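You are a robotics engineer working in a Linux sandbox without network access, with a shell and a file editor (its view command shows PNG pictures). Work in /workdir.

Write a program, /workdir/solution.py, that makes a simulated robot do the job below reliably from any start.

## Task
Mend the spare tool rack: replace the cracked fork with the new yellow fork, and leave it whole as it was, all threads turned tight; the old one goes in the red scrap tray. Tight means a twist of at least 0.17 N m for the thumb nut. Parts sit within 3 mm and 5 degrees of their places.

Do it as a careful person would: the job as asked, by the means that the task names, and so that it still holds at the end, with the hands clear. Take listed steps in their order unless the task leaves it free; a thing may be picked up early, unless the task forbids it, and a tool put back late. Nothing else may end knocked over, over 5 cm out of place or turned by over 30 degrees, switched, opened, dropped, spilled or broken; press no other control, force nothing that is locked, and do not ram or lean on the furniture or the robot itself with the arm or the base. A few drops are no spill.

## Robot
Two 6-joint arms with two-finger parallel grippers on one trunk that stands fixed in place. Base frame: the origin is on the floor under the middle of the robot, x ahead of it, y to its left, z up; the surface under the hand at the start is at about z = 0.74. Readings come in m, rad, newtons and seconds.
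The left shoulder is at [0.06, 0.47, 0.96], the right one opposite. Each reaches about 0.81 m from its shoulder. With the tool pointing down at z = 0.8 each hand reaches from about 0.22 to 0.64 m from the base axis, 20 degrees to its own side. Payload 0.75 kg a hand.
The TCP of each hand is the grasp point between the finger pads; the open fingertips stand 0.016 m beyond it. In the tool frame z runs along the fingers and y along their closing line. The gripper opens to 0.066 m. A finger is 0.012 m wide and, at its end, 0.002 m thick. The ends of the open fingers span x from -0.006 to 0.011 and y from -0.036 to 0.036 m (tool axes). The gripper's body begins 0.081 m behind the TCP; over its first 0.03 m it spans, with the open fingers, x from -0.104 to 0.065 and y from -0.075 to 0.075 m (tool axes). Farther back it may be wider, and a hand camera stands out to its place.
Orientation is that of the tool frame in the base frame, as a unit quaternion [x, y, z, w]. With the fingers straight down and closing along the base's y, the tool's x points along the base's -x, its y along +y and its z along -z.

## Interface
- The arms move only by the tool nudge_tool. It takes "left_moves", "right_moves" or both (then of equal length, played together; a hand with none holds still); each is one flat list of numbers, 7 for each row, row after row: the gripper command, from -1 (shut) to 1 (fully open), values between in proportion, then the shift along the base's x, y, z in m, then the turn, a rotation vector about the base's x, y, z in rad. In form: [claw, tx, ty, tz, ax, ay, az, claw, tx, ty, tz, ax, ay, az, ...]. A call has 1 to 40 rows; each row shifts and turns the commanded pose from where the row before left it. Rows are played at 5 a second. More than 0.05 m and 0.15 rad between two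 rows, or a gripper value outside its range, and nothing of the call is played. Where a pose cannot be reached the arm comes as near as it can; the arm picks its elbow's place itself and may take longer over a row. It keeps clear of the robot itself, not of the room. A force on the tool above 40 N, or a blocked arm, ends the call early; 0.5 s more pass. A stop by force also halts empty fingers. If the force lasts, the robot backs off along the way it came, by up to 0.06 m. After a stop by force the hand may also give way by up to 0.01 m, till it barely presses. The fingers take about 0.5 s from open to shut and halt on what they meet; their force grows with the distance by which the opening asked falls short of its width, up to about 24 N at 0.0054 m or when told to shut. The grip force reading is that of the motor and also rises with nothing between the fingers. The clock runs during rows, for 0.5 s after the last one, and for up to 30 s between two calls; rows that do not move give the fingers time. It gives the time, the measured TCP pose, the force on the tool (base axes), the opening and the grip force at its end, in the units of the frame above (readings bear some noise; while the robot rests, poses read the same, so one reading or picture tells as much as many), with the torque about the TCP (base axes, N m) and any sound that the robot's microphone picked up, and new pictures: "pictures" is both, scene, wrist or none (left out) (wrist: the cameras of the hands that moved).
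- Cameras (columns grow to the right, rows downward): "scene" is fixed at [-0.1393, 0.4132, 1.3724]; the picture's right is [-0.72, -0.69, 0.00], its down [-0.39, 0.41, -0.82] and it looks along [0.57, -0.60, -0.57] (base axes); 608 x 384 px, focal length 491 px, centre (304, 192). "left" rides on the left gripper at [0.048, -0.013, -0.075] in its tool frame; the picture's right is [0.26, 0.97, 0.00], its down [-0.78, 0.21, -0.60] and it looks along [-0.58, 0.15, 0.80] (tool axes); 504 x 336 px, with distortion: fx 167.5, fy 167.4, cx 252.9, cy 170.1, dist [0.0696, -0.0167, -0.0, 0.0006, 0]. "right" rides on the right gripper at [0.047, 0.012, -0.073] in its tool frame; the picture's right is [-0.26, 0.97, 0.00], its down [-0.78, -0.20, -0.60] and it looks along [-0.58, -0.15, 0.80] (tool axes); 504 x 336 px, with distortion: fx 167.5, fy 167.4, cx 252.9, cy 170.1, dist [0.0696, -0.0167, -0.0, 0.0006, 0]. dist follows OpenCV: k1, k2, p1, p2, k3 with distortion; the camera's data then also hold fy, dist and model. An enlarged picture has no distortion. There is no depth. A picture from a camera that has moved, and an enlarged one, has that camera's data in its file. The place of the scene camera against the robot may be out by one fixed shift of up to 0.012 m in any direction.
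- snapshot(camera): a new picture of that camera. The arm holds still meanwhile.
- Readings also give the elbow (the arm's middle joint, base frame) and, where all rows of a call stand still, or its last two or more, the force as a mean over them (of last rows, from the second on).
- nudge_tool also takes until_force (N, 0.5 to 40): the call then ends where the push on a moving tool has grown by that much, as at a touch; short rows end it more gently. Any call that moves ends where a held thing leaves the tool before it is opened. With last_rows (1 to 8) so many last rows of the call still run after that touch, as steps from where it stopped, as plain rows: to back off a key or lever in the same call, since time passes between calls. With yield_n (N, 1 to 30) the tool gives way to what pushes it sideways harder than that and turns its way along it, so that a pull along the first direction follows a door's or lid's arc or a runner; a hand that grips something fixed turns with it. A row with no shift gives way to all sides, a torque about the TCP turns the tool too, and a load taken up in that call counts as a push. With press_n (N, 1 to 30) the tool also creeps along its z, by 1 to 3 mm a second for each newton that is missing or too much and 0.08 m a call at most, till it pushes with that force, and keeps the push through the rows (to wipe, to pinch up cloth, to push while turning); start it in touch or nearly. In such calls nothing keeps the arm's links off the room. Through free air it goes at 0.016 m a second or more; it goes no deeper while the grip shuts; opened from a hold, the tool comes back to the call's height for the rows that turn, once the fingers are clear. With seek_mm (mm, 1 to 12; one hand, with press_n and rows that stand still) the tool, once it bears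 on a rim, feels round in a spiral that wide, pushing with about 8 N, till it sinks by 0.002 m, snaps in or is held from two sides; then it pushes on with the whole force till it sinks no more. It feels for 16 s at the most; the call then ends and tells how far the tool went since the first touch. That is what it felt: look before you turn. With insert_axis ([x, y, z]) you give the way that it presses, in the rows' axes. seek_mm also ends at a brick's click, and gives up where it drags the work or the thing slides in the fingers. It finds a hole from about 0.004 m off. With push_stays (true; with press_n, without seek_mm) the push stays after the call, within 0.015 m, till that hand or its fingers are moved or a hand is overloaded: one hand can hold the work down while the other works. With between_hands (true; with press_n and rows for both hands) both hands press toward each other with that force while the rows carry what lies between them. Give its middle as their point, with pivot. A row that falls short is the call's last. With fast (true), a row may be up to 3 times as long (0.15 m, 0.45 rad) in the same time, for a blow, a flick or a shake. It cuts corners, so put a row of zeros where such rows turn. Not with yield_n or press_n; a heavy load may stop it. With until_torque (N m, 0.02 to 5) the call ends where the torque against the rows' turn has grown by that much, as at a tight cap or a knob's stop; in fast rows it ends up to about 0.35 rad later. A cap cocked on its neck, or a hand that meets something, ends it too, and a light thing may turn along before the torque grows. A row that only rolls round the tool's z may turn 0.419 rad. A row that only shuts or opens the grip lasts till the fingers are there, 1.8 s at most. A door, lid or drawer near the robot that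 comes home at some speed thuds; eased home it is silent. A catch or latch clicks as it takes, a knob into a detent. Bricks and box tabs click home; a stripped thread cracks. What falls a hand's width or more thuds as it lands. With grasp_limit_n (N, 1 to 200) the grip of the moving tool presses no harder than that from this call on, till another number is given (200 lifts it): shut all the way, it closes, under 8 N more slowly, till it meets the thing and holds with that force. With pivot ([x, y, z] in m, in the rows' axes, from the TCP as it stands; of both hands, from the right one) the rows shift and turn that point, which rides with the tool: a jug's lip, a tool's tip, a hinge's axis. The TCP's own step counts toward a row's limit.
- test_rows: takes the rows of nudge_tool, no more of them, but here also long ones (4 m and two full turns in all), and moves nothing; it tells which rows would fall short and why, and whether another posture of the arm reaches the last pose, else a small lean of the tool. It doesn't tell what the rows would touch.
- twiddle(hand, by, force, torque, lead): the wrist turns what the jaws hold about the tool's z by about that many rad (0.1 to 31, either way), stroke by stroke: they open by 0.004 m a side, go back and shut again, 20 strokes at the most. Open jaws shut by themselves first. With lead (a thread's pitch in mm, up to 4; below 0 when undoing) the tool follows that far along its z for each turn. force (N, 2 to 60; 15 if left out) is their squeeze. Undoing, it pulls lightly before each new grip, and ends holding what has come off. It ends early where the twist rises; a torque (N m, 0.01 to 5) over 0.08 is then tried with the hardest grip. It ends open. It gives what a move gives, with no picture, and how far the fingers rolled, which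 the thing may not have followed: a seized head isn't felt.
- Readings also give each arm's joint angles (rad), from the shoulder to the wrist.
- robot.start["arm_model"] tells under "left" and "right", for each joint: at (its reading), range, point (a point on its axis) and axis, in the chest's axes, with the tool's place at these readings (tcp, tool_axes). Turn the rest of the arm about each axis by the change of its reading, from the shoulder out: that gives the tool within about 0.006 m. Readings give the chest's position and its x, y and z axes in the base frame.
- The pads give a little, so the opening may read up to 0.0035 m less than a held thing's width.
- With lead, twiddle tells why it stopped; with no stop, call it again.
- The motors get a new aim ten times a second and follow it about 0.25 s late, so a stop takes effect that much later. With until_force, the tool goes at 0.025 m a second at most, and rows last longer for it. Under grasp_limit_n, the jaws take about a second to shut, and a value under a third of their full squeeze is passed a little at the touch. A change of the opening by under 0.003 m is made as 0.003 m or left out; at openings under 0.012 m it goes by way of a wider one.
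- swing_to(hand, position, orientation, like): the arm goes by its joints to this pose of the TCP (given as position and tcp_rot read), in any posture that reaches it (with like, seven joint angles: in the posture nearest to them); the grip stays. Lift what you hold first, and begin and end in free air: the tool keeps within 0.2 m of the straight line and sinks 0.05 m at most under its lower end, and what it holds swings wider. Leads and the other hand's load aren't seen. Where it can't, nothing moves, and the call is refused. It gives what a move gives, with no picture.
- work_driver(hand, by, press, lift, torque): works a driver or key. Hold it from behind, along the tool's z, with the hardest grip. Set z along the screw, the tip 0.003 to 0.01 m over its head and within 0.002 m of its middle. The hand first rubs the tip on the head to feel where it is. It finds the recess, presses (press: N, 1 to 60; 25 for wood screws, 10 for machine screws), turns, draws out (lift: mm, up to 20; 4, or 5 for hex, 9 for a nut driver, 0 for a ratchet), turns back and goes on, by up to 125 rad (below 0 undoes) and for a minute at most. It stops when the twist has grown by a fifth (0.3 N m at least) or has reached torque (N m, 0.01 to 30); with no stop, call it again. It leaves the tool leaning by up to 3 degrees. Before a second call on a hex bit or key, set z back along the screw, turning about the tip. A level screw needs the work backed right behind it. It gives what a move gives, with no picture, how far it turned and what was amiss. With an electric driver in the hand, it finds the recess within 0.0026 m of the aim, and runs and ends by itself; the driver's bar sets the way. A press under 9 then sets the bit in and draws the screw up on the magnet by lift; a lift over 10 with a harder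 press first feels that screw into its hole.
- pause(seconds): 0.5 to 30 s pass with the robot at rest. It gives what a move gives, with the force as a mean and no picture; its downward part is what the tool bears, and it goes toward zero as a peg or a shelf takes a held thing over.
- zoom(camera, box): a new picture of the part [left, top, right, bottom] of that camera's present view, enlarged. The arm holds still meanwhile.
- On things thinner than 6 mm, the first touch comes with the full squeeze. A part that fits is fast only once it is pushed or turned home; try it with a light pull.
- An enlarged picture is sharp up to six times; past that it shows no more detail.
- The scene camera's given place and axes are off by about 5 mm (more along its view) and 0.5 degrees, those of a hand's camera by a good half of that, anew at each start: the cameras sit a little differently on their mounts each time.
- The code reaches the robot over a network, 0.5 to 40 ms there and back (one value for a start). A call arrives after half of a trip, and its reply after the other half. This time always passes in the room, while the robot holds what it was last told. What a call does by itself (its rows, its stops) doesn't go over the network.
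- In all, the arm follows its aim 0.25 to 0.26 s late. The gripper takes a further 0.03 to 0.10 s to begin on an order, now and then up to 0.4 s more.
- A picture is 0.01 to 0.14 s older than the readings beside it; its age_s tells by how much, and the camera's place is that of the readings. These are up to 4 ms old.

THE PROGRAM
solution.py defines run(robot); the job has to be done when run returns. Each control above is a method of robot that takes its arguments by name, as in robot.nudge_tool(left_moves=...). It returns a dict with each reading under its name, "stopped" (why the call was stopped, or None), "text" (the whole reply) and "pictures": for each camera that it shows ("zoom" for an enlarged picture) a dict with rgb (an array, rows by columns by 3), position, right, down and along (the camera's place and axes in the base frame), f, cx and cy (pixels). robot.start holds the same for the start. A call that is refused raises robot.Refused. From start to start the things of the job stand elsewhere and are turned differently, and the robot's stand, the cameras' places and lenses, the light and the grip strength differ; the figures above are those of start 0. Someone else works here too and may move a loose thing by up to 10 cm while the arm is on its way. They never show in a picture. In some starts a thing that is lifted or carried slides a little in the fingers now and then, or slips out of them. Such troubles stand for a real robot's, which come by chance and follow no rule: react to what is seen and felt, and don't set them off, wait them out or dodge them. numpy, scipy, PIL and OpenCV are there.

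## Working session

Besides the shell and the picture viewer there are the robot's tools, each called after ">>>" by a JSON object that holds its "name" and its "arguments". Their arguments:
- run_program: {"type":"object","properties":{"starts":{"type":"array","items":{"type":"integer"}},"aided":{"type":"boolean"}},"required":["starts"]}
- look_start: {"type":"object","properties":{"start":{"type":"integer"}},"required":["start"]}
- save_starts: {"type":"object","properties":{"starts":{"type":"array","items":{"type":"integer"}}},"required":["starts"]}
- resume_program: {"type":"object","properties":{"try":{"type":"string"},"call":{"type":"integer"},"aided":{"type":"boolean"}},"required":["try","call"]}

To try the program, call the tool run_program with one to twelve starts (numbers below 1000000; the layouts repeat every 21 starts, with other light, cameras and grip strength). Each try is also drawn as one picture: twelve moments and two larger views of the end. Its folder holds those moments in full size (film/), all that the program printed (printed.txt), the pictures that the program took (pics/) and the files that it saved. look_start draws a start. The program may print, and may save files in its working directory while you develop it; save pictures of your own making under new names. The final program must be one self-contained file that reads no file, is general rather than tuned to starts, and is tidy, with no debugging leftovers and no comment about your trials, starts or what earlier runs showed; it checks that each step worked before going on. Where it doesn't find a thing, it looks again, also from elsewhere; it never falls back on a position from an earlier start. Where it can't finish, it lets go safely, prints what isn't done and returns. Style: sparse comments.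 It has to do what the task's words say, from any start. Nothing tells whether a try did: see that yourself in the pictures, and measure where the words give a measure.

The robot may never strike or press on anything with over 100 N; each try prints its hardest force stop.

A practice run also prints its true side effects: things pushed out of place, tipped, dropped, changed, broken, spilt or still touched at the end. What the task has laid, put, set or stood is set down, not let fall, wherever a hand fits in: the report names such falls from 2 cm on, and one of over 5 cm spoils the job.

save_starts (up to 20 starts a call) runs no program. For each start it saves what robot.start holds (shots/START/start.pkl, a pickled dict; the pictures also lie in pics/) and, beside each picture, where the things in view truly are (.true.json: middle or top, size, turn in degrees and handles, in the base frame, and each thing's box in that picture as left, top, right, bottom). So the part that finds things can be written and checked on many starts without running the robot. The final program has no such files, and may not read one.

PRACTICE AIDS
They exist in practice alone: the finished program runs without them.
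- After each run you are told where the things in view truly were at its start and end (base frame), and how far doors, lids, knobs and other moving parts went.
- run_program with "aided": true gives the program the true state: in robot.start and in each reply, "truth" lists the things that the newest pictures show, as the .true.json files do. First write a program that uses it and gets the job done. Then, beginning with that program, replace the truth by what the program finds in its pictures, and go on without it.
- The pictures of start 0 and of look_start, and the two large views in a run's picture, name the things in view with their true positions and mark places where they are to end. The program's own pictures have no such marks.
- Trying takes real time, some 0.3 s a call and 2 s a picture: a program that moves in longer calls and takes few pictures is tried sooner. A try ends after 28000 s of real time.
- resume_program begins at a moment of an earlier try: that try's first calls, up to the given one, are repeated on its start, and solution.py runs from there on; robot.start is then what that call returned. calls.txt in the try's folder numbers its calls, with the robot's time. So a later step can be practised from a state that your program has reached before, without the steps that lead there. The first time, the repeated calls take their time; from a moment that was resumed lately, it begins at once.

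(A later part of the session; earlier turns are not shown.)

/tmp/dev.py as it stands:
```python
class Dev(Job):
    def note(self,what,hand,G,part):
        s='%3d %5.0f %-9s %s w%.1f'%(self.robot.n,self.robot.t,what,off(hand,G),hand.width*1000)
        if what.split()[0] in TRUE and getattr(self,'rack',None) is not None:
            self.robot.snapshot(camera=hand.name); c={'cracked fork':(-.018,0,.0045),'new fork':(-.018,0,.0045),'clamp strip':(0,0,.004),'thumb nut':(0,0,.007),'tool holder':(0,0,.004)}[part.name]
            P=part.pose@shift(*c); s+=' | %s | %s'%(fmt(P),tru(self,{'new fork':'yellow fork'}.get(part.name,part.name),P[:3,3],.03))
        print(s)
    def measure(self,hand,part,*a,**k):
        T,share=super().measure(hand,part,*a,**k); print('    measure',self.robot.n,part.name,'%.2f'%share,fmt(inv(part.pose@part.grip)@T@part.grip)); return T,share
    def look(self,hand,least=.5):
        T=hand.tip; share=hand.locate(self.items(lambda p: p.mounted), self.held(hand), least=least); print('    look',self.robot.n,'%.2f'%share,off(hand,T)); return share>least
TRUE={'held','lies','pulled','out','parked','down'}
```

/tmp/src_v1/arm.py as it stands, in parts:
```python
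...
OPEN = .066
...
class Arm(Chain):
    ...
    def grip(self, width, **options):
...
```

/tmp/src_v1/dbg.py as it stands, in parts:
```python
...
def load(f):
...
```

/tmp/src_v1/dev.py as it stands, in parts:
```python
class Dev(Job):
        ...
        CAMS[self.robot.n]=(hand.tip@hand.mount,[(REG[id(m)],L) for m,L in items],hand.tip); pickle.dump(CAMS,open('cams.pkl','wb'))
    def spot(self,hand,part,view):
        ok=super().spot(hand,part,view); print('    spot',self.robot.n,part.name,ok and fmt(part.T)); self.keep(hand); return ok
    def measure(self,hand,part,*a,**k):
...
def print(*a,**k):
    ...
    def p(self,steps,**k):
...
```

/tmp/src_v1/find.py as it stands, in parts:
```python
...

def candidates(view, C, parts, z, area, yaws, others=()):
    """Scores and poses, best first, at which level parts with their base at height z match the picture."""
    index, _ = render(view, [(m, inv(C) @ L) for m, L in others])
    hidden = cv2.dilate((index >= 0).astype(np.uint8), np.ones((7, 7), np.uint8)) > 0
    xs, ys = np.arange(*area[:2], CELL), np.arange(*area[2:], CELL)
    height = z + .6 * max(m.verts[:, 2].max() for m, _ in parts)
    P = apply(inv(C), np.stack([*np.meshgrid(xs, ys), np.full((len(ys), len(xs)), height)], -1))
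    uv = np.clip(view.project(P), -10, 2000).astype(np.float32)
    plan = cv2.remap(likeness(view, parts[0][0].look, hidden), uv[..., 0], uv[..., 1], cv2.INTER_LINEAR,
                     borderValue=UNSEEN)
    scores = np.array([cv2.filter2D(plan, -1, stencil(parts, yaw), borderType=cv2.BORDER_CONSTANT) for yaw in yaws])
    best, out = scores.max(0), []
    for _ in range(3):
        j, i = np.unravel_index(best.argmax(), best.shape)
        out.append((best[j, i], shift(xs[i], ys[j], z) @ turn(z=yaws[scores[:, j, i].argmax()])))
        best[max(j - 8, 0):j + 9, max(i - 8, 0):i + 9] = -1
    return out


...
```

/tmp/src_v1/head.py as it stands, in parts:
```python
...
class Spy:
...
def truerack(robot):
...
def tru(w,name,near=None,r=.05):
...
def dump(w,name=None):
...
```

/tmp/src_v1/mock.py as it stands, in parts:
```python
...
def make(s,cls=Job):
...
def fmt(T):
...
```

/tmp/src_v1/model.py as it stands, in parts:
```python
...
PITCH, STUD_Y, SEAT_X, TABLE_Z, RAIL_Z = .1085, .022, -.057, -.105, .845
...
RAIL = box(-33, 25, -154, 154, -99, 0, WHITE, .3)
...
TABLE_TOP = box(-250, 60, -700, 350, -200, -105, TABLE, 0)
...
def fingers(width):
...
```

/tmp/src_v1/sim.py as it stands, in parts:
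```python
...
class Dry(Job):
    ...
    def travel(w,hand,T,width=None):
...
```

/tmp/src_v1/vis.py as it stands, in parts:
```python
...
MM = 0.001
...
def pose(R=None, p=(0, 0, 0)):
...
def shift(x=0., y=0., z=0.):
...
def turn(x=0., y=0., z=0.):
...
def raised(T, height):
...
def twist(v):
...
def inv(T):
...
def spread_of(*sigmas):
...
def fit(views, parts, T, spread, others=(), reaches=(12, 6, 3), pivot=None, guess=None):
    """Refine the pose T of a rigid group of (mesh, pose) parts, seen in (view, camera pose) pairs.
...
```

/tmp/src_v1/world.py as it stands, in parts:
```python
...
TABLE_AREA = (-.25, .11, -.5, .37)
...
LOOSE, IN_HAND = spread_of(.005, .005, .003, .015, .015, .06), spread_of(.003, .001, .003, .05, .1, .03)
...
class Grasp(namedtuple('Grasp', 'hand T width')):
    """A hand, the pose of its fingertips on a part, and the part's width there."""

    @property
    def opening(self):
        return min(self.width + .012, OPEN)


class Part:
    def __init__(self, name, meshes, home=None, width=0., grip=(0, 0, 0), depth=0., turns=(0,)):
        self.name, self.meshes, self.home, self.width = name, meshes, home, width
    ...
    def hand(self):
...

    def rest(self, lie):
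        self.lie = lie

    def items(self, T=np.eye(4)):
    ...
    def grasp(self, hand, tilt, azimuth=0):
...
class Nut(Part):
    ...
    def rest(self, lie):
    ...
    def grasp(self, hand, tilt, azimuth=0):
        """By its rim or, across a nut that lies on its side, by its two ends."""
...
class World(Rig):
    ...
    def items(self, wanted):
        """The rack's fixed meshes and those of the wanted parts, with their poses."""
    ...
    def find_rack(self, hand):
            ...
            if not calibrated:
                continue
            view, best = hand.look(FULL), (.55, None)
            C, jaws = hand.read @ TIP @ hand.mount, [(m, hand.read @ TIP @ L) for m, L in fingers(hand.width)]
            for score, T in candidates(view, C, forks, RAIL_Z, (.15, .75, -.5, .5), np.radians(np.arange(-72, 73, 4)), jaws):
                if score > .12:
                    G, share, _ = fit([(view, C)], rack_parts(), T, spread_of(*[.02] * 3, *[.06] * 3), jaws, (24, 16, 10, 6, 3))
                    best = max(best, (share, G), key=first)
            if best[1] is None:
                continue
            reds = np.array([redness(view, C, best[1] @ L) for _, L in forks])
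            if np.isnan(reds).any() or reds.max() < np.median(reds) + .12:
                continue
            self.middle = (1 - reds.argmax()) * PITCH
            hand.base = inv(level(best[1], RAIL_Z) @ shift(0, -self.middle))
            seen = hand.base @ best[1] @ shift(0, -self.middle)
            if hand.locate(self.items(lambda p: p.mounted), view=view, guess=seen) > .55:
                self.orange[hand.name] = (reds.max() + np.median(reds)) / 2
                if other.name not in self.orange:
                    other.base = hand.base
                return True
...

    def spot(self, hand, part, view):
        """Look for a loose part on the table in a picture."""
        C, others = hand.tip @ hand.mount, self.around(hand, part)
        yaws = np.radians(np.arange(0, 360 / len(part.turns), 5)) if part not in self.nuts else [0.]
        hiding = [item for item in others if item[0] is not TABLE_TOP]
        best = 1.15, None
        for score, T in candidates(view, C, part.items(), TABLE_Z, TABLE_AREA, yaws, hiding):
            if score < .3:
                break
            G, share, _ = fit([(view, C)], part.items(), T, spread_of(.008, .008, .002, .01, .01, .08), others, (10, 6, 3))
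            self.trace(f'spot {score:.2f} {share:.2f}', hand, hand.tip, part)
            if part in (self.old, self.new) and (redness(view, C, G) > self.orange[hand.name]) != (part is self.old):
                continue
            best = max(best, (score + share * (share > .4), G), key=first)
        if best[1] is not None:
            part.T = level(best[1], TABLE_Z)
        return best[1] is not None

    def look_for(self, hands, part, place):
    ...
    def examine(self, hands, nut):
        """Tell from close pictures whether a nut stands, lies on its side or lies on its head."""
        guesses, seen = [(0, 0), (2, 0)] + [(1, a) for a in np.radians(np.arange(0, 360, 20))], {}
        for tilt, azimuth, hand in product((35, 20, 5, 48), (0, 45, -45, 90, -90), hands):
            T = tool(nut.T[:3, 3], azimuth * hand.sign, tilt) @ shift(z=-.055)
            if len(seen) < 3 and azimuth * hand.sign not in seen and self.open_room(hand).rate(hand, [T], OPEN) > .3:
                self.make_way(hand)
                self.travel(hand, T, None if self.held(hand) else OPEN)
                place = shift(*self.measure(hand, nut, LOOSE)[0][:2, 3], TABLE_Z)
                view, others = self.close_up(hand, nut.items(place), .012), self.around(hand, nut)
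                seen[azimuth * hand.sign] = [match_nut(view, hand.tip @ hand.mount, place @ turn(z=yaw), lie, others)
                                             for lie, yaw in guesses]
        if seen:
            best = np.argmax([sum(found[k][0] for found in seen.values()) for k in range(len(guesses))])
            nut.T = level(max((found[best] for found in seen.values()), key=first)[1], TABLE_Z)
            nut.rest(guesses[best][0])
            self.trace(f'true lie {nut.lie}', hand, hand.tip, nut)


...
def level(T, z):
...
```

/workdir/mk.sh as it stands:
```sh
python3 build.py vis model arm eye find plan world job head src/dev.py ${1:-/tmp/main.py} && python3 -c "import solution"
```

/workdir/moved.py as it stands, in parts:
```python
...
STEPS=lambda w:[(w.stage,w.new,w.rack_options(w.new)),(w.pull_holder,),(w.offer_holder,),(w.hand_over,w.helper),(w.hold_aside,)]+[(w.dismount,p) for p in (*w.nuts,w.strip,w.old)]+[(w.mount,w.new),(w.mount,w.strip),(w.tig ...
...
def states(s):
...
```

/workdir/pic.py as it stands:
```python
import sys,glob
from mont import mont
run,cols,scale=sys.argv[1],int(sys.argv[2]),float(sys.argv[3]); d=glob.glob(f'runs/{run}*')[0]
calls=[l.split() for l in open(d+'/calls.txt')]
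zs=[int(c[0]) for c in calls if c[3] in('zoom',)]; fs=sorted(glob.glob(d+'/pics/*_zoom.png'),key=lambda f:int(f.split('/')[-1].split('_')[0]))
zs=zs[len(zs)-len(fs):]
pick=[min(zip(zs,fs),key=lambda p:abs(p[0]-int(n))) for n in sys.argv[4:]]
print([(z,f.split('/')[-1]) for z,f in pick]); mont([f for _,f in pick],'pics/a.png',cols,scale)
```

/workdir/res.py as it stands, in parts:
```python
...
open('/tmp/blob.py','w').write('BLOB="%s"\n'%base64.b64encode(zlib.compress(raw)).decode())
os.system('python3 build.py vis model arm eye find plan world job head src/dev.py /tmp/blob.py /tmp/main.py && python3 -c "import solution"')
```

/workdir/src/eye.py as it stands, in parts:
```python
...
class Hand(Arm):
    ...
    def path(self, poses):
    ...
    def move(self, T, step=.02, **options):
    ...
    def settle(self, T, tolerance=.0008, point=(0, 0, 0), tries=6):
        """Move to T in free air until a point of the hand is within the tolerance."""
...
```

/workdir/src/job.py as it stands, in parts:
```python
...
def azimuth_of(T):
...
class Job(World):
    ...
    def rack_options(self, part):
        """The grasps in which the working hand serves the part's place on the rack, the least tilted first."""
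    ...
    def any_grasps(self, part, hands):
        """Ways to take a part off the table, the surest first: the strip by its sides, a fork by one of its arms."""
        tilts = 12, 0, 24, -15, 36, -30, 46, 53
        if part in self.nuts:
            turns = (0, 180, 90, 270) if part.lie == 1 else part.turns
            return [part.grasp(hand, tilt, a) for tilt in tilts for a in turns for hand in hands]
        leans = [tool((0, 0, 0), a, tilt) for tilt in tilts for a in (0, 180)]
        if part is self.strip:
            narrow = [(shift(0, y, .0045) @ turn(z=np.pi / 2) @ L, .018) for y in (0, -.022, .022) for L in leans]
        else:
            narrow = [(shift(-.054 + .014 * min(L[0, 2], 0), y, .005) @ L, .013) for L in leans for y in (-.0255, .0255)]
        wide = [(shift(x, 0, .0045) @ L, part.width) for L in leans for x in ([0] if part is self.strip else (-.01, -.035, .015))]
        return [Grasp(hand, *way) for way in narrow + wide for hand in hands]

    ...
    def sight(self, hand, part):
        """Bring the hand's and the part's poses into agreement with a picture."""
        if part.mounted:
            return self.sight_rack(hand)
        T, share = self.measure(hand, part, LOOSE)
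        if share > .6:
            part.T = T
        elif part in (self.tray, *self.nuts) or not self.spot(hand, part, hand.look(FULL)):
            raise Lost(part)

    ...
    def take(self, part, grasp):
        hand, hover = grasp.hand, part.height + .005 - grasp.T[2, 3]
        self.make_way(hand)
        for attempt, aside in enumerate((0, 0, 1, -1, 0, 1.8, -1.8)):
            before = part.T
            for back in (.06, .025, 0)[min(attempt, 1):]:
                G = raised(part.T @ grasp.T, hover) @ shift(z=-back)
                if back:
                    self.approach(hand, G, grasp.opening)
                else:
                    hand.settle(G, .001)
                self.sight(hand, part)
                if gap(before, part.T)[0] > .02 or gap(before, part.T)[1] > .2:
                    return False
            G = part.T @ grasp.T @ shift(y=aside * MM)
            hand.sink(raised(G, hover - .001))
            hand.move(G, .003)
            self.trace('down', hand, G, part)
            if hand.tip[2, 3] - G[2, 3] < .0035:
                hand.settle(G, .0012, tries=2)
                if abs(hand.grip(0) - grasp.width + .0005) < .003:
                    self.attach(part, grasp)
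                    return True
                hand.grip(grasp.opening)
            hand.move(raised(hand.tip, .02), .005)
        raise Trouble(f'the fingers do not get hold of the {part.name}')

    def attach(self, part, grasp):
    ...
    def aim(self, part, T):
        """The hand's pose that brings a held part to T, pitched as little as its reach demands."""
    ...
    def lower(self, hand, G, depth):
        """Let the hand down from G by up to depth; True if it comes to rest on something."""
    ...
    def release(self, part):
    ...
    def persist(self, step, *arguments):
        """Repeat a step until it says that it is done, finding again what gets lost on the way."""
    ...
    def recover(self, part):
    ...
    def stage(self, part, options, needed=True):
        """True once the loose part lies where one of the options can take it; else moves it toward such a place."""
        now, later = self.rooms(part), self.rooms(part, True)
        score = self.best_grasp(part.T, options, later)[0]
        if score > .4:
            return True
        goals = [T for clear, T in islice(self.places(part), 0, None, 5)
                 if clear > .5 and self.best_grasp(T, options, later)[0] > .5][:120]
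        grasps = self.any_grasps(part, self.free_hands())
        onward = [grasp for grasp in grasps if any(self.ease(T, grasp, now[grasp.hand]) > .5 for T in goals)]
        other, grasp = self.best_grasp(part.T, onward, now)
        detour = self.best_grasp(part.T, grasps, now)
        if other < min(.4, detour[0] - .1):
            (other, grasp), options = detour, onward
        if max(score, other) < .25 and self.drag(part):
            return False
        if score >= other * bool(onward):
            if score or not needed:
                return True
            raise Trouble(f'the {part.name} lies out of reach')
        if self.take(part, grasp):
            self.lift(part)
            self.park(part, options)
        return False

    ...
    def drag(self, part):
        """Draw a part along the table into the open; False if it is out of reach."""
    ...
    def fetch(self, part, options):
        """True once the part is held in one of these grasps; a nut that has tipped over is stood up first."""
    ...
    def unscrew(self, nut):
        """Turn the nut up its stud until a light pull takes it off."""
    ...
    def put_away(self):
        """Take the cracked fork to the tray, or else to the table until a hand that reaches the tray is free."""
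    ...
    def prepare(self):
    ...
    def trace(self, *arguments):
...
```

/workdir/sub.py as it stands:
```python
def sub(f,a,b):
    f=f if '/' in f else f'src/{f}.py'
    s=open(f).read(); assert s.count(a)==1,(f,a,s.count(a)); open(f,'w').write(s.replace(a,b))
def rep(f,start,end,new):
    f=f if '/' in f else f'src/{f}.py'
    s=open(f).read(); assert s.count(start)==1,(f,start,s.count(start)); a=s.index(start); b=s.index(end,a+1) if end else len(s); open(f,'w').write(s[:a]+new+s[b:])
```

```bash
cd /workdir; python3 - <<'E'
import sys; sys.path.insert(0,'.')
from sub import *
sub('src/job.py',"""        hand, hover = grasp.hand, part.height + .005 - grasp.T[2, 3]
""","""        hand, hover, rise = grasp.hand, part.height + .005 - grasp.T[2, 3], 0.
""")
sub('src/job.py',"""            G = part.T @ grasp.T @ shift(y=aside * MM)
""","""            G = raised(part.T @ grasp.T @ shift(y=aside * MM), rise)
""")
sub('src/job.py',"""                if abs(hand.grip(0) - grasp.width + .0005) < .003:
                    self.attach(part, grasp)
""","""                excess = hand.grip(0) - grasp.width
                # Under the strip lies the slightly wider fork, which must not come along.
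                if part is self.strip and part.mounted and excess > 0:
                    rise = min(rise + MM, .002)
                elif abs(excess + .0005) < .003:
                    self.attach(part, grasp)
""")
E
python3 - <<'E'
import glob,re
for d in sorted(glob.glob('runs/0[2-5]*')):
    try: L=open(d+'/log.txt').read().split('\n')
    except: continue
    step=''
    for k,l in enumerate(L):
        if l.startswith('==='): step=l.split()[1]
        if 'left the tool' in l or 'not where' in l and 'left the tool' not in L[k-1]:
            nxt=[x for x in L[k:k+60] if x.startswith('    spot') and '[' in x][:1]
            prev=[x for x in L[max(k-6,0):k] if re.match(r' *\d+ ',x)][-1:]
            print(d[5:],step,'|',l[:48],'|',prev[0][10:22] if prev else '','|',nxt[0][9:70] if nxt else None)
E
```

```text
020_start1  | left hand: stopped in row 26 (left hand): the he | ready     [- | None
020_start1  | left hand: stopped in row 4 (left hand): the hel | turned    [- | None
025_start1  | left hand: stopped in row 4 (left hand): the hel |  | None
025_start1  | left hand: stopped in row 4 (left hand): the hel |  | None
026_start1 discard_ | the scrap tray is not where it should be | held      [  | None
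026_start1 discard_ | <run_path>.Lost: the scrap tray is not where it  |  | None
026_start3 park_thumb | left hand: stopped in row 18 (left hand): the he | held      [- | None
026_start3 park_thumb | <run_path>.Lost: the thumb nut is not where it s |  | None
027_start25 hang_holder_ | left hand: stopped in row 25 (left hand): the he | parked    [0 | None
027_start25 hang_holder_ | <run_path>.Lost: the tool holder is not where it |  | None
030_start16 seat_holder_ | left hand: stopped in row 5 (left hand): the hel | true push 22 | None
032_start102 stage_new | the new fork is not where it should be | down      [  | 84 new fork [-127.4   22.5 -105. ] [  -0.    -0.  -132.1]
032_start106 tighten_thumb | left hand: stopped in row 1 (left hand): the hel | pulled    [- | None
032_start106 tighten_thumb | the thumb nut is not where it should be | over      [  | None
032_start106 tighten_thumb | <run_path>.Lost: the thumb nut is not where it s |  | None
032_start110 unscrew_thumb | the thumb nut is not where it should be | plan (14, np | None
032_start110 unscrew_thumb | <run_path>.Lost: the thumb nut is not where it s |  | None
033_start100 dismount_thumb | left hand: stopped in row 27 (left hand): the he | ready     [- | None
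033_start101 dismount_thumb | right hand: stopped in row 4 (right hand): the h | turned    [- | None
033_start101 dismount_thumb | the thumb nut is not where it should be | pulled    [  | None
033_start102 park_thumb | right hand: stopped in row 25 (right hand): the  |  | 470 thumb nut [-109.2 -120.2 -105. ] [0. 0. 0.]
033_start103 dismount_thumb | left hand: stopped in row 4 (left hand): the hel | turned    [- | None
033_start103 dismount_thumb | the thumb nut is not where it should be | pulled    [  | None
033_start103 dismount_thumb | left hand: stopped in row 4 (left hand): the hel | pulled    [- | None
033_start104 tighten_thumb | left hand: stopped in row 6 (left hand): the hel | held      [- | 719 thumb nut [-201.3   -4.8 -105. ] [ 0.  0. -0.]
033_start104 tighten_thumb | the thumb nut is not where it should be | down      [  | 749 thumb nut [-206.1   -5.  -105. ] [ 0.  0. -0.]
033_start104 tighten_thumb | the thumb nut is not where it should be | turned    [- | None
033_start104 tighten_thumb | <run_path>.Lost: the thumb nut is not where it s |  | None
033_start105 dismount_thumb | right hand: stopped in row 5 (right hand): the h | pulled    [- | None
033_start105 dismount_cracked | right hand: stopped in row 1 (right hand): the h | down      [2 | None
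033_start106 dismount_thumb | left hand: stopped in row 4 (left hand): the hel | turned    [- | None
033_start106 dismount_thumb | the thumb nut is not where it should be | pulled    [  | None
033_start107 dismount_thumb | left hand: stopped in row 4 (left hand): the hel | turned    [- | None
033_start107 dismount_thumb | the thumb nut is not where it should be | pulled    [  | None
033_start109 stage_new | the new fork is not where it should be |  | 73 new fork [-181.8  325.5 -105. ] [ 0.   0.  25.3]
033_start109 dismount_thumb | right hand: stopped in row 4 (right hand): the h | turned    [- | None
033_start109 dismount_thumb | the thumb nut is not where it should be | pulled    [- | None
034_start106 tighten_thumb | left hand: stopped in row 4 (left hand): the hel | twist 0.02 [ | None
034_start108 dismount_cracked | the scrap tray is not where it should be | set True  [  | 471 new fork [-151.9   81.9 -105. ] [0.  0.  3.7]
034_start108 dismount_cracked | <run_path>.Lost: the scrap tray is not where it  |  | None
034_start111 dismount_cracked | the scrap tray is not where it should be | set True  [  | 392 scrap tray [-100.4 -276.9 -105. ] [0.  0.  0.7]
036_start114 dismount_cracked | the scrap tray is not where it should be | held      [- | None
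036_start114 dismount_cracked | <run_path>.Lost: the scrap tray is not where it  |  | None
039_start102 pull_holder_ | right hand: stopped in row 11 (right hand): the  |  true yaw 0. | None
039_start102 pull_holder_ | the tool holder is not where it should be |  pull 0    [ | None
039_start102 pull_holder_ | <run_path>.Lost: the tool holder is not where it |  | None
041_start102 pull_holder_ | right hand: stopped in row 5 (right hand): the h |  pull 3    [ | None
041_start102 hang_holder_ | the tool holder is not where it should be |  true      [ | None
041_start102 hang_holder_ | <run_path>.Lost: the tool holder is not where it |  | None
043_start111 fetch_thumb | the thumb nut is not where it should be | true lies [0 | 538 thumb nut [-123.4 -176.6 -105. ] [0. 0. 0.]
045_start116 bring_holder_ | left hand: stopped in row 1 (right hand): the he | true gripped | None
045_start116 bring_holder_ | <run_path>.Lost: the tool holder is not where it |  | None
045_start119 stage_new | left hand: stopped in row 6 (left hand): the hel | held      [  | 144 new fork [-163.5  211.5 -105. ] [  0.    0.  149.2]
045_start120 mount_new | left hand: stopped in row 5 (left hand): the hel | down      [- | 598 new fork [-185.8   23.8 -105. ] [  0.    0.  139.2]
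045_start122 dismount_thumb | right hand: stopped in row 17 (right hand): the  | held      [  | 209 thumb nut [ -92.5   67.1 -105. ] [ 0.  0. -0.]
045_start123 dismount_thumb | right hand: stopped in row 4 (right hand): the h | turned    [- | None
045_start123 dismount_thumb | the thumb nut is not where it should be | pulled    [  | None
045_start125 tighten_thumb | the thumb nut is not where it should be | true      [0 | 594 thumb nut [ -66.1  -17.3 -105. ] [0. 0. 0.]
048_start122 tighten_thumb | right hand: stopped in row 6 (right hand): the h | down      [- | 571 thumb nut [-136.6  -52.2 -105. ] [ 0.  0. -0.]
049_start129 tighten_thumb | the thumb nut is not where it should be | true      [0 | 830 thumb nut [-171.1   49.7 -105. ] [0. 0. 0.]
049_start131 tighten_thumb | the thumb nut is not where it should be | lies      [0 | 523 thumb nut [-222.8   28.  -105. ] [ 0.  0. -0.]
049_start131 bring_holder_ | right hand: stopped in row 1 (left hand): the he | true gripped | None
049_start131 bring_holder_ | <run_path>.Lost: the tool holder is not where it |  | None
049_start136 dismount_thumb | left hand: stopped in row 27 (left hand): the he | held      [  | 176 thumb nut [-219.5  135.1 -105. ] [ 0.  0. -0.]
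049_start136 mount_new | left hand: stopped in row 11 (left hand): the he | held      [- | 395 new fork [-136.4  -42.8 -105. ] [  0.    0.  -27.4]
049_start136 mount_clamp | left hand: stopped in row 14 (left hand): the he | held      [- | 513 clamp strip [-162.3  173.2 -105. ] [  0.    0.  130.5]
049_start136 mount_clamp | <run_path>.Lost: the clamp strip is not where it |  | None
049_start138 tighten_thumb | right hand: stopped in row 25 (right hand): the  | held      [  | 994 thumb nut [-222.3    2.5 -105. ] [0. 0. 0.]
050_start130 tighten_thumb | the thumb nut is not where it should be | true      [0 | 865 thumb nut [ -77.1 -149.2 -105. ] [ 0.  0. -0.]
050_start131 mount_new | left hand: stopped in row 14 (left hand): the he | held      [- | 482 new fork [ -87.4   -4.7 -105. ] [ 0.   0.  15.5]
050_start131 mount_clamp | left hand: stopped in row 18 (left hand): the he | held      [- | 619 clamp strip [-206.3  189.7 -105. ] [  0.    0.  100.9]
050_start136 mount_new | left hand: stopped in row 6 (left hand): the hel | down      [  | 374 new fork [-123.8  -47.3 -105. ] [  0.    0.  -25.5]
050_start139 mount_new | right hand: stopped in row 13 (right hand): the  | held      [- | 705 new fork [-140.8  -82.1 -105. ] [ 0.  0. -9.]
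050_start143 mount_new | right hand: stopped in row 6 (right hand): the h | down      [- | 459 new fork [-135.4  -46.  -105. ] [  0.   0. -41.]
```

```bash
cd /workdir; d=runs/055_start154; cat $d/printed.txt;  grep zoom $d/calls.txt | awk '$2>780{printf "%s:%s ",$1,$2}' | cut -c1-600; python3 pic.py 055_start154 4 0.5 $(grep zoom $d/calls.txt | awk '$2>780{printf "%s ",$1}' | cut -d' ' -f1-16)
```

```text
right hand: stopped in row 8 (right hand): the held thing left the tool; the commanded pose is now the measured one
the thumb nut is not where it should be
Giving up: the thumb nut is not to be seen
Not done: the cracked fork is not in the scrap tray; the new fork is not on the rack; the thumb nuts are not both tight; the tool holder is not in its seat
498:1043.2 500:1044.4 502:1045.8 504:1047.0 508:1051.2 512:1055.2 517:1061.0 521:1067.6 525:1075.1 530:1082.6 534:1090.3 538:1098.3 543:1107.8 547:1117.5 551:1122.7 556:1129.0 560:1133.2 564:1139.7 569:1146.2 573:1152.6 577:1158.4 582:1168.4 586:1178.7 
[(498, '552_zoom.png'), (500, '554_zoom.png'), (502, '556_zoom.png'), (504, '558_zoom.png'), (508, '562_zoom.png'), (512, '567_zoom.png'), (517, '572_zoom.png'), (521, '576_zoom.png'), (525, '580_zoom.png'), (530, '585_zoom.png'), (534, '589_zoom.png'), (538, '593_zoom.png'), (543, '598_zoom.png'), (547, '603_zoom.png'), (551, '607_zoom.png'), (556, '612_zoom.png')]
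```

View /workdir/pics/a.png

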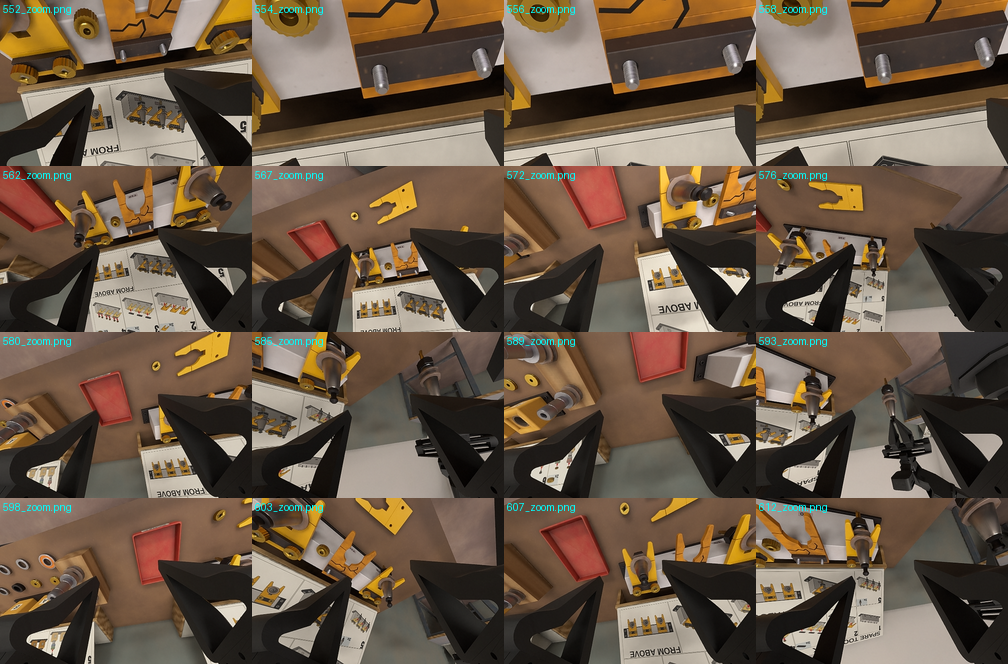

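```bash
cd /workdir; cat moved.py; python3 - <<'E'
import sys; sys.path.insert(0,'.')
from sub import *
sub('src/world.py',"""    def spot(self, hand, part, view):
        \"\"\"Look for a loose part on the table in a picture.\"\"\"
""","""    def spot(self, hand, part, view, ground=TABLE_TOP):
        \"\"\"Look in a picture for a loose part on the table, and for a nut also on the rail.\"\"\"
""")
sub('src/world.py',"""        hiding = [item for item in others if item[0] is not TABLE_TOP]
        best = 1.15, None
        for score, T in candidates(view, C, part.items(), TABLE_Z, TABLE_AREA, yaws, hiding):
""","""        hiding = [item for item in others if item[0] not in (TABLE_TOP, ground)]
        floor, area = (0, (-.035, .028, self.middle - .16, self.middle + .16)) if ground is RAIL else (TABLE_Z, TABLE_AREA)
        best = 1.15, None
        for score, T in candidates(view, C, part.items(), floor, area, yaws, hiding):
""")
sub('src/world.py',"""        if best[1] is not None:
            part.T = level(best[1], TABLE_Z)
        return best[1] is not None
""","""        if best[1] is None:
            return part in self.nuts and ground is not RAIL and self.spot(hand, part, view, RAIL)
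        part.T = level(best[1], floor)
        return True
""")
sub('src/world.py',"""                place = shift(*self.measure(hand, nut, LOOSE)[0][:2, 3], TABLE_Z)
""","""                place = shift(*self.measure(hand, nut, LOOSE)[0][:2, 3], nut.T[2, 3])
""")
sub('src/world.py',"""key=first)[1], TABLE_Z)
            nut.rest""","""key=first)[1], nut.T[2, 3])
            nut.rest""")
sub('src/dev.py',"def spot(self,hand,part,view):\n        ok=super().spot(hand,part,view);","def spot(self,hand,part,view,*a):\n        ok=super().spot(hand,part,view,*a);")
E
cat > /tmp/rail.py <<'E'
import sys; sys.path.insert(0,'src')
from mock import *
from dbg import load
import glob
w=make(7); h=w.hands[1]; h.width=OPEN
w.holder.T=shift(-.17,.35,.02); w.holder.mounted=False
w.nuts[0].T=shift(-.16,-.15,TABLE_Z); w.nuts[0].mounted=False; nut=w.nuts[1]; nut.mounted=False; nut.T=None; w.new.T=None
R=shift(.515,.003,.845); corr=np.eye(4)
class H: pass
w.trace=lambda s,*a: print('    ',s,end='')
for n in (562,567,572,576,580,603,607,612):
    v=load(f'runs/055_start154/pics/{n}_zoom.png'); C=inv(R)@v.T; best=(0,)
    rng=np.random.default_rng(0)
    for k in range(8):
        C0=corr@C@twist(rng.normal(0,1,6)*[.006,.006,.006,.03,.03,.03]*(k>0)); T=C0@inv(h.mount)
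        G,share,_=fit([(v,C0)],w.items(lambda p:p.mounted),np.eye(4),spread_of(*[.015]*3,*[.05]*3),[(m,T@L) for m,L in fingers(OPEN)],(30,20,12,6,3),T)
        best=max(best,(share,inv(G)@C0),key=first)
    if n==562: corr=best[1]@inv(C)
    g=H(); g.tip=best[1]@inv(h.mount); g.mount=h.mount; g.width=OPEN; g.name='right'; nut.T=None
    print(n,'%.2f'%best[0],end=''); ok=w.spot(g,nut,v,RAIL); print(ok and fmt(nut.T))
E
OMP_NUM_THREADS=1 python3 /tmp/rail.py
```

```text
"""Dry runs with a loose part shifted by up to 10 cm just before it is fetched."""
import sys,os; sys.path.insert(0,'src')
from sim import *
STEPS=lambda w:[(w.stage,w.new,w.rack_options(w.new)),(w.pull_holder,),(w.offer_holder,),(w.hand_over,w.helper),(w.hold_aside,)]+[(w.dismount,p) for p in (*w.nuts,w.strip,w.old)]+[(w.mount,w.new),(w.mount,w.strip),(w.tighten,w.nuts[0]),(w.tighten,w.nuts[1])]
AT={'first':0,'new':9,'strip':10,'nut0':11,'nut1':12}
def save(w): return [h.q for h in w.hands],[h.width for h in w.hands],[(p.T,p.mounted,p.hold and (p.hold.T,p.hold.width)) for p in w.parts]
def load(w,st):
    qs,ws,ps=st
    for h,q,wd in zip(w.hands,qs,ws): h.q=q; h.cmd=q.copy(); h.read=h.fk(q); h.width=wd
    for p,(T,m,hold) in zip(w.parts,ps): p.T,p.mounted,p.hold=T,m,hold and Grasp(w.helper,*hold)
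def states(s):
    f=f'/tmp/states{s}.pkl'; w=make(s,Dry); w.setup()
    if w.new.T is None: w.new.T=shift(-.15,.2,TABLE_Z)
    if not os.path.exists(f):
        out=[]
        for st in STEPS(w): out.append(save(w)); w.persist(*st)
        pickle.dump(out,open(f,'wb'))
    return w,pickle.load(open(f,'rb'))
if __name__=='__main__':
    what,n=sys.argv[1],int(sys.argv[2])
    for s in map(int,sys.argv[3:]):
        w,sts=states(s); k=AT[what]; step=STEPS(w)[k]; part=step[1]; rng=np.random.default_rng(s); bad=[]; ways=0; t=time.process_time()
        for _ in range(n):
            load(w,sts[k]); T0=part.T
            things=Room([i for i in w.items(lambda p:p is not part and not p.hold) if i[0] is not TABLE_TOP])
            while True:
                a,r=rng.uniform(0,2*np.pi),rng.uniform(.05,.1); T=shift(r*np.cos(a),r*np.sin(a))@T0; P=points_of(part.items(T))
                if things.distance(P).min()>.002 and P[:,0].min()>-.25 and P[:,1].max()<.35: break
            part.T=T; w.log=[]
            try: w.persist(*step); ways+=len(w.log)>1
            except Trouble as e: bad.append('(%d,%d) %s %s'%(*T[:2,3]*1000,e,w.log))
        print(s,what,'from (%d,%d,%d)'%(*T0[:2,3]*1000,np.degrees(np.arctan2(T0[1,0],T0[0,0]))),'staged',ways,'bad',len(bad),'cpu %.0f'%(time.process_time()-t),*bad,sep=' ',flush=True)
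562 0.90False
567 0.93False
572 0.91False
576 0.93False
580 0.93False
603 0.90False
607 0.94False
612 0.83False
```

```bash
cd /workdir; python3 - <<'E'
import sys; sys.path.insert(0,'.')
from sub import *
sub('src/find.py',"yaws, others=()):","yaws, others, ground=TABLE_TOP):")
sub('src/find.py',"""    hidden = cv2.dilate((index >= 0).astype(np.uint8), np.ones((7, 7), np.uint8)) > 0
""","""    hides = np.array([m not in (TABLE_TOP, ground) for m, _ in others] + [False], np.uint8)
    hidden = cv2.dilate(hides[index], np.ones((7, 7), np.uint8)) > 0
""")
sub('src/world.py',"""        hiding = [item for item in others if item[0] not in (TABLE_TOP, ground)]
""","")
sub('src/world.py',"area, yaws, hiding):","area, yaws, others, ground):")
E
OMP_NUM_THREADS=1 python3 /tmp/rail.py
```

```text
562 0.90     spot 0.67 0.65[-31.  -51.2   0. ] [0. 0. 0.]
567 0.93     spot 0.59 0.60[-30.8 -51.8   0. ] [ 0.  0. -0.]
572 0.91     spot 0.63 0.75[-30.3 -53.9   0. ] [ 0.  0. -0.]
576 0.93     spot 0.49 0.80[-31.3 -49.3   0. ] [0. 0. 0.]
580 0.93False
603 0.90     spot 0.76 0.70[-31.5 -49.7   0. ] [0. 0. 0.]
607 0.94False
612 0.83     spot 0.72 0.64[-31.1 -49.4   0. ] [ 0.  0. -0.]
```

```bash
cd /workdir; python3 - <<'E'
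import sys; sys.path.insert(0,'.')
from sub import *
sub('src/job.py',"""        if part.mounted:
            return False
        return self.put_away()""","""        if part.mounted or part.pose[2, 3] > TABLE_Z / 2 and not self.fetch(part, self.rack_options(part)):
            return False
        return self.put_away()""")
E
cat > onrail.py <<'E'
"""Dry runs with a nut that has fallen onto the rail."""
from moved import *
n=int(sys.argv[1])
for s in map(int,sys.argv[2:]):
    w,sts=states(s); rng=np.random.default_rng(s); bad=[]; t=time.process_time()
    for j in range(n):
        k=(5,6,11,12)[j%4]; load(w,sts[k]); step=STEPS(w)[k]; part=step[1]
        for p in w.nuts: p.rest(0); p.tight=False
        part.mounted=False; part.rest(rng.choice([0,1,2])); lie=part.lie
        part.T=T=shift(rng.uniform(-.03,.015),np.sign(part.home[1,3])*rng.choice([1,1,-1])*rng.uniform(.044,.064),0)@turn(z=rng.uniform(0,6.3)*(lie==1)); w.log=[]
        try: w.persist(*step); print('  ok',k,'(%d,%d) lie %d'%(*T[:2,3]*1000,lie),w.log)
        except Trouble as e: bad.append('\n  BAD %d (%d,%d) lie %d %s %s'%(k,*T[:2,3]*1000,lie,e,w.log))
    print(s,'bad',len(bad),'cpu %.0f'%(time.process_time()-t),*bad,flush=True)
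E
rm -f /tmp/states*.pkl; (OMP_NUM_THREADS=1 timeout 560 python3 onrail.py 8 0 1 16 > /tmp/f1.txt 2>&1) & OMP_NUM_THREADS=1 timeout 560 python3 onrail.py 8 7 5 6; wait; cat /tmp/f1.txt
```

```text
  ok 5 (10,59) lie 2 ['r:thumb', '(-165,-100)']
  ok 6 (9,-44) lie 0 ['r:thumb', '(-165,-160)']
  ok 11 (-8,-50) lie 0 ['r:thumb', '(-165,-80)', 'r:thumb']
  ok 12 (-9,-54) lie 2 ['drag True (-67,-70)', 'r:thumb', '(-205,-78)', 'r:thumb', '(-165,-80)', 'r:thumb']
  ok 5 (5,-56) lie 1 ['r:thumb', '(-165,-121)']
  ok 6 (-22,-56) lie 1 ['drag True (-80,-72)', 'r:thumb', '(-166,-158)']
  ok 11 (-6,53) lie 1 ['drag True (-64,37)', 'r:thumb', '(-166,-81)', 'r:thumb', '(-165,-100)', 'r:thumb']
  ok 12 (-6,-53) lie 2 ['drag True (-64,-70)', 'r:thumb', '(-205,-78)', 'r:thumb', '(-165,-80)', 'r:thumb']
7 bad 0 cpu 144
  ok 5 (6,-54) lie 2 ['l:thumb', '(-184,121)']
  ok 6 (-12,-52) lie 2 ['l:thumb', '(-164,141)']
  ok 11 (14,57) lie 0 ['l:thumb']
  ok 12 (13,-61) lie 0 ['l:thumb', '(-165,79)', 'l:thumb']
  ok 5 (-7,57) lie 0 ['l:thumb', '(-185,79)']
  ok 6 (-17,-61) lie 2 ['l:thumb', '(-164,141)']
  ok 11 (9,-48) lie 1 ['l:thumb', '(-205,78)', 'l:thumb', '(-185,79)', 'l:thumb']
  ok 12 (-29,58) lie 2 ['l:thumb', '(-185,118)', 'l:thumb', '(-165,99)', 'l:thumb']
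5 bad 0 cpu 62
  ok 5 (-14,51) lie 1 ['r:thumb', '(-146,-158)']
  ok 6 (-1,57) lie 1 ['r:thumb', '(-163,-21)']
  ok 11 (-24,-45) lie 2 ['r:thumb', '(-146,-158)', 'r:thumb', '(-165,-160)', 'r:thumb']
  ok 12 (14,-60) lie 2 ['r:thumb', '(-165,-120)', 'r:thumb', '(-146,-158)', 'r:thumb', '(-165,-160)', 'r:thumb']
  ok 5 (-20,60) lie 0 ['r:thumb', '(-185,-80)']
  ok 6 (-24,-47) lie 1 ['r:thumb', '(-165,-161)']
  ok 11 (-5,-46) lie 2 ['r:thumb', '(-165,-100)', 'r:thumb', '(-146,-158)', 'r:thumb', '(-165,-160)', 'r:thumb']
  ok 12 (-10,-55) lie 0 ['r:thumb']
6 bad 0 cpu 171
  ok 5 (-17,44) lie 2 ['r:thumb', '(-146,-158)']
  ok 6 (11,56) lie 0 ['r:thumb', '(-205,-180)']
  ok 11 (12,60) lie 1 ['r:thumb', '(-145,-141)', 'r:thumb', '(-125,-60)', 'r:thumb']
  ok 12 (-28,58) lie 1 ['drag True (-68,13)', 'r:thumb', '(-184,-161)', 'r:thumb', '(-125,-60)', 'r:thumb']
  ok 5 (-5,-49) lie 0 ['r:thumb', '(-165,-100)']
  ok 6 (-24,-57) lie 1 ['r:thumb', '(-144,-181)']
  ok 11 (-12,63) lie 0 ['r:thumb']
  ok 12 (0,57) lie 1 ['drag True (-44,16)', 'r:thumb', '(-204,-81)', 'r:thumb', '(-165,-160)', 'r:thumb']
0 bad 0 cpu 102
  ok 5 (12,46) lie 1 ['l:thumb', '(-204,81)']
  ok 6 (-10,-60) lie 0 ['l:thumb', '(-185,139)']
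  ok 11 (-28,59) lie 1 ['l:thumb', '(-145,81)', 'l:thumb', '(-145,179)', 'l:thumb']
  ok 12 (5,-50) lie 2 ['l:thumb', '(-146,138)', 'l:thumb', '(-165,159)', 'l:thumb']
  ok 5 (-11,48) lie 2 ['l:thumb', '(-146,138)']
  ok 6 (-17,53) lie 0 ['l:thumb', '(-185,139)']
  ok 11 (2,-54) lie 2 ['l:thumb', '(-146,178)', 'l:thumb', '(-145,179)', 'l:thumb']
  ok 12 (13,-54) lie 2 ['l:thumb', '(-146,138)', 'l:thumb', '(-165,159)', 'l:thumb']
1 bad 0 cpu 77
  ok 5 (-10,45) lie 1 ['l:thumb', '(-185,-138)']
  ok 6 (-29,-61) lie 0 ['l:thumb', '(-165,-180)']
  ok 11 (6,47) lie 2 ['l:thumb', '(-205,0)', 'l:thumb', '(-203,-161)', 'l:thumb', '(-205,-40)', 'l:thumb']
  ok 12 (1,-63) lie 1 ['l:thumb', '(-204,-61)', 'l:thumb', '(-205,-40)', 'l:thumb']
  ok 5 (-22,51) lie 0 ['l:thumb', '(-165,-140)']
  ok 6 (-16,55) lie 0 ['l:thumb', '(-165,-180)']
  ok 11 (-12,59) lie 2 ['l:thumb', '(-203,-161)', 'l:thumb', '(-205,-40)', 'l:thumb']
  ok 12 (-3,45) lie 2 ['l:thumb', '(-203,-161)', 'l:thumb', '(-205,-40)', 'l:thumb']
16 bad 0 cpu 207
```

```bash
cd /workdir; python3 - <<'E'
import sys; sys.path.insert(0,'.')
from sub import *
sub('src/job.py',"if max(score, other) < .25 and self.drag(part):","if max(score, other) < .25 and not part.aloft and self.drag(part):")
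sub('src/job.py',"part.mounted or part.pose[2, 3] > TABLE_Z / 2 and not","part.mounted or part.aloft and not")
sub('src/world.py',"""    def rest(self, lie):
        self.lie = lie
""","""    @property
    def aloft(self):
        return self.pose[2, 3] > TABLE_Z / 2

    def rest(self, lie):
        self.lie = lie
""")
sub('src/job.py',"""            turns = (0, 180, 90, 270) if part.lie == 1 else part.turns
            return [part.grasp(hand, tilt, a) for tilt in tilts for a in turns for hand in hands]
""","""            turns = [a + b for b in (0, 15, -15) for a in (0, 180, 90, 270)] if part.lie == 1 else part.turns
            grasps = [part.grasp(hand, tilt, a) for tilt in tilts for a in turns for hand in hands]
            return grasps + [g._replace(T=raised(g.T, .003)) for g in grasps if part.aloft]
""")
E
(OMP_NUM_THREADS=1 timeout 570 python3 onrail.py 12 0 > /tmp/f1.txt 2>&1) & OMP_NUM_THREADS=1 timeout 570 python3 onrail.py 12 7; wait; cat /tmp/f1.txt
```

```text
  ok 5 (10,59) lie 2 ['r:thumb', '(-165,-100)']
  ok 6 (9,-44) lie 0 ['r:thumb', '(-165,-160)']
  ok 11 (-8,-50) lie 0 ['r:thumb', '(-165,-80)', 'r:thumb']
  ok 12 (-9,-54) lie 2 ['r:thumb', '(-165,-80)', 'r:thumb', '(-184,-141)', 'r:thumb', '(-165,-80)', 'r:thumb']
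  ok 5 (5,-56) lie 1 ['r:thumb', '(-166,-100)']
the thumb nut lies out of reach
  ok 11 (-6,53) lie 1 ['r:thumb', '(-166,-81)', 'r:thumb', '(-165,-100)', 'r:thumb']
  ok 12 (-6,-53) lie 2 ['r:thumb', '(-165,-80)', 'r:thumb', '(-184,-141)', 'r:thumb', '(-165,-80)', 'r:thumb']
  ok 5 (-21,57) lie 2 ['r:thumb', '(-184,-161)']
  ok 6 (-29,-60) lie 2 ['r:thumb', '(-184,-161)']
  ok 11 (9,54) lie 1 ['r:thumb', '(-166,-81)', 'r:thumb', '(-165,-100)', 'r:thumb']
  ok 12 (3,-45) lie 2 ['r:thumb', '(-165,-80)', 'r:thumb', '(-184,-141)', 'r:thumb', '(-165,-80)', 'r:thumb']
7 bad 1 cpu 255 
  BAD 6 (-22,-56) lie 1 the thumb nut lies out of reach []
  ok 5 (-17,44) lie 2 ['r:thumb', '(-146,-158)']
  ok 6 (11,56) lie 0 ['r:thumb', '(-205,-180)']
  ok 11 (12,60) lie 1 ['r:thumb', '(-145,-141)', 'r:thumb', '(-125,-60)', 'r:thumb']
  ok 12 (-28,58) lie 1 ['r:thumb', '(-146,-158)', 'r:thumb', '(-165,-160)', 'r:thumb']
  ok 5 (-5,-49) lie 0 ['r:thumb', '(-165,-100)']
  ok 6 (-24,-57) lie 1 ['r:thumb', '(-144,-181)']
  ok 11 (-12,63) lie 0 ['r:thumb']
  ok 12 (0,57) lie 1 ['r:thumb', '(-165,-138)', 'r:thumb', '(-165,-160)', 'r:thumb']
  ok 5 (2,54) lie 2 ['r:thumb', '(-146,-158)']
  ok 6 (10,-62) lie 1 ['r:thumb', '(-203,-181)']
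  ok 11 (-15,55) lie 2 ['r:thumb', '(-184,-141)', 'r:thumb', '(-125,-60)', 'r:thumb']
  ok 12 (10,-48) lie 2 ['r:thumb', '(-165,-140)', 'r:thumb', '(-146,-158)', 'r:thumb', '(-165,-160)', 'r:thumb']
0 bad 0 cpu 331
```

```bash
cd /workdir; cat > /tmp/main.py <<'E'
def main(robot):
    w=Dev(Spy(robot)); w.rack=truerack(robot)
    w.prepare()
    for st in [(w.pull_holder,),(w.offer_holder,),(w.hand_over,w.helper),(w.hold_aside,)]: w.persist(*st)
    for nut,(x,y),pitch in zip(w.nuts,((-.015,.054),(-.01,-.054)),(0,40)):
        h=w.worker
        def off_stud():
            if nut.mounted: w.unscrew(nut)
            return not nut.mounted
        w.persist(off_stud)
        if pitch: dump(w,'second')
        T=shift(x,y,0)@turn(z=-azimuth_of(nut.hold.T))
        G=w.aim(nut,T)
        if pitch: G=raised(G,.004)@turn(y=-np.radians(pitch))
        w.travel(h,raised(G,.04)); h.settle(raised(G,.015)); w.lower(h,raised(G,.015),.015); w.release(nut); h.move(raised(h.tip,.04))
        nut.T=raised(nut.home,.02); w.trace('true',h,h.tip,nut); print(tru(w,'thumb nut',np.array([x,y]),.03))
        w.recover(nut); w.persist(w.dismount,nut)
    print('DONE',w.robot.n,w.robot.t)
E
sh mk.sh
```

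```text
(no output)
```

>>> {"name": "run_program", "arguments": {"starts": [154,105], "aided": true}}

```text
start 154: the program ran to its end; ended at 1925 s after 900 calls; force stops 0; side effects: spare holder is still touched; picture: runs/057_start154/film.png
truly, at the start (base frame, m): yellow fork middle [0.497, 0.111, 0.849], turned 90.0 degrees; clamp strip middle [0.515, 0.111, 0.858], turned -90.0 degrees; spare tool holder middle [0.458, 0.111, 0.849], turned -90.0 degrees; yellow fork middle [0.374, 0.176, 0.744], turned -152.0 degrees; clamp strip middle [0.515, 0.003, 0.858], turned -90.0 degrees; spare tool holder middle [0.458, 0.003, 0.849], turned -90.0 degrees; yellow fork middle [0.497, -0.106, 0.849], turned 90.0 degrees; clamp strip middle [0.515, -0.106, 0.858], turned -90.0 degrees; spare tool holder middle [0.458, -0.106, 0.849], turned -90.0 degrees; thumb nut middle [0.515, 0.134, 0.869], turned -90.0 degrees; thumb nut middle [0.515, 0.09, 0.869], turned -90.0 degrees; thumb nut middle [0.515, 0.025, 0.869], turned -90.0 degrees; thumb nut middle [0.515, -0.019, 0.869], turned -90.0 degrees; thumb nut middle [0.515, -0.083, 0.869], turned -90.0 degrees; thumb nut middle [0.515, -0.127, 0.869], turned -90.0 degrees; cracked fork middle [0.497, 0.003, 0.849], turned 90.0 degrees
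truly, at the end (base frame, m): yellow fork middle [0.497, 0.112, 0.849], turned 90.0 degrees; clamp strip middle [0.515, 0.112, 0.858], turned -90.0 degrees; spare tool holder middle [0.458, 0.112, 0.849], turned -90.0 degrees; yellow fork middle [0.374, 0.176, 0.744], turned -152.0 degrees; clamp strip middle [0.515, 0.004, 0.858], turned -91.0 degrees; spare tool holder middle [0.348, 0.284, 0.871], turned -98.0 degrees; yellow fork middle [0.497, -0.106, 0.849], turned 90.0 degrees; clamp strip middle [0.515, -0.106, 0.858], turned -90.0 degrees; spare tool holder middle [0.457, -0.106, 0.849], turned -87.0 degrees; thumb nut middle [0.515, 0.134, 0.869], turned -90.0 degrees; thumb nut middle [0.515, 0.09, 0.869], turned -90.0 degrees; thumb nut middle [0.351, -0.075, 0.747], turned -133.0 degrees; thumb nut middle [0.352, -0.134, 0.75], turned -164.0 degrees; thumb nut middle [0.515, -0.083, 0.869], turned -90.0 degrees; thumb nut middle [0.515, -0.127, 0.869], turned -90.0 degrees; cracked fork middle [0.497, 0.004, 0.849], turned 88.0 degrees
DONE 900 1918.3 | cpu 359

start 105: the program ran to its end; ended at 2497 s after 1108 calls; force stops 0; side effects: spare holder is still touched; picture: runs/057_start105/film.png
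truly, at the start (base frame, m): yellow fork middle [0.447, 0.111, 0.849], turned 90.0 degrees; clamp strip middle [0.465, 0.111, 0.858], turned -90.0 degrees; spare tool holder middle [0.408, 0.111, 0.849], turned -90.0 degrees; yellow fork middle [0.34, 0.101, 0.744], turned 54.0 degrees; clamp strip middle [0.465, 0.003, 0.858], turned -90.0 degrees; spare tool holder middle [0.408, 0.003, 0.849], turned -90.0 degrees; yellow fork middle [0.447, -0.106, 0.849], turned 90.0 degrees; clamp strip middle [0.465, -0.106, 0.858], turned -90.0 degrees; spare tool holder middle [0.408, -0.106, 0.849], turned -90.0 degrees; thumb nut middle [0.465, 0.134, 0.869], turned -90.0 degrees; thumb nut middle [0.465, 0.09, 0.869], turned -90.0 degrees; thumb nut middle [0.465, 0.025, 0.869], turned -90.0 degrees; thumb nut middle [0.465, -0.019, 0.869], turned -90.0 degrees; thumb nut middle [0.465, -0.083, 0.869], turned -90.0 degrees; thumb nut middle [0.465, -0.127, 0.869], turned -90.0 degrees; cracked fork middle [0.447, 0.003, 0.849], turned 90.0 degrees
truly, at the end (base frame, m): yellow fork middle [0.447, 0.112, 0.849], turned 90.0 degrees; clamp strip middle [0.465, 0.112, 0.858], turned -90.0 degrees; spare tool holder middle [0.408, 0.112, 0.849], turned -90.0 degrees; yellow fork middle [0.34, 0.101, 0.744], turned 54.0 degrees; clamp strip middle [0.465, 0.003, 0.858], turned -90.0 degrees; spare tool holder middle [0.294, 0.284, 0.87], turned -104.0 degrees; yellow fork middle [0.447, -0.106, 0.849], turned 90.0 degrees; clamp strip middle [0.465, -0.106, 0.858], turned -90.0 degrees; spare tool holder middle [0.408, -0.106, 0.849], turned -90.0 degrees; thumb nut middle [0.465, 0.134, 0.869], turned -90.0 degrees; thumb nut middle [0.465, 0.09, 0.869], turned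 -90.0 degrees; thumb nut middle [0.301, -0.074, 0.747], turned 168.0 degrees; thumb nut middle [0.456, -0.051, 0.854], turned -107.0 degrees; thumb nut middle [0.465, -0.083, 0.869], turned -90.0 degrees; thumb nut middle [0.465, -0.127, 0.869], turned -90.0 degrees; cracked fork middle [0.447, 0.003, 0.849], turned 90.0 degrees
Trouble('dismount fails time and again') | cpu 713
```

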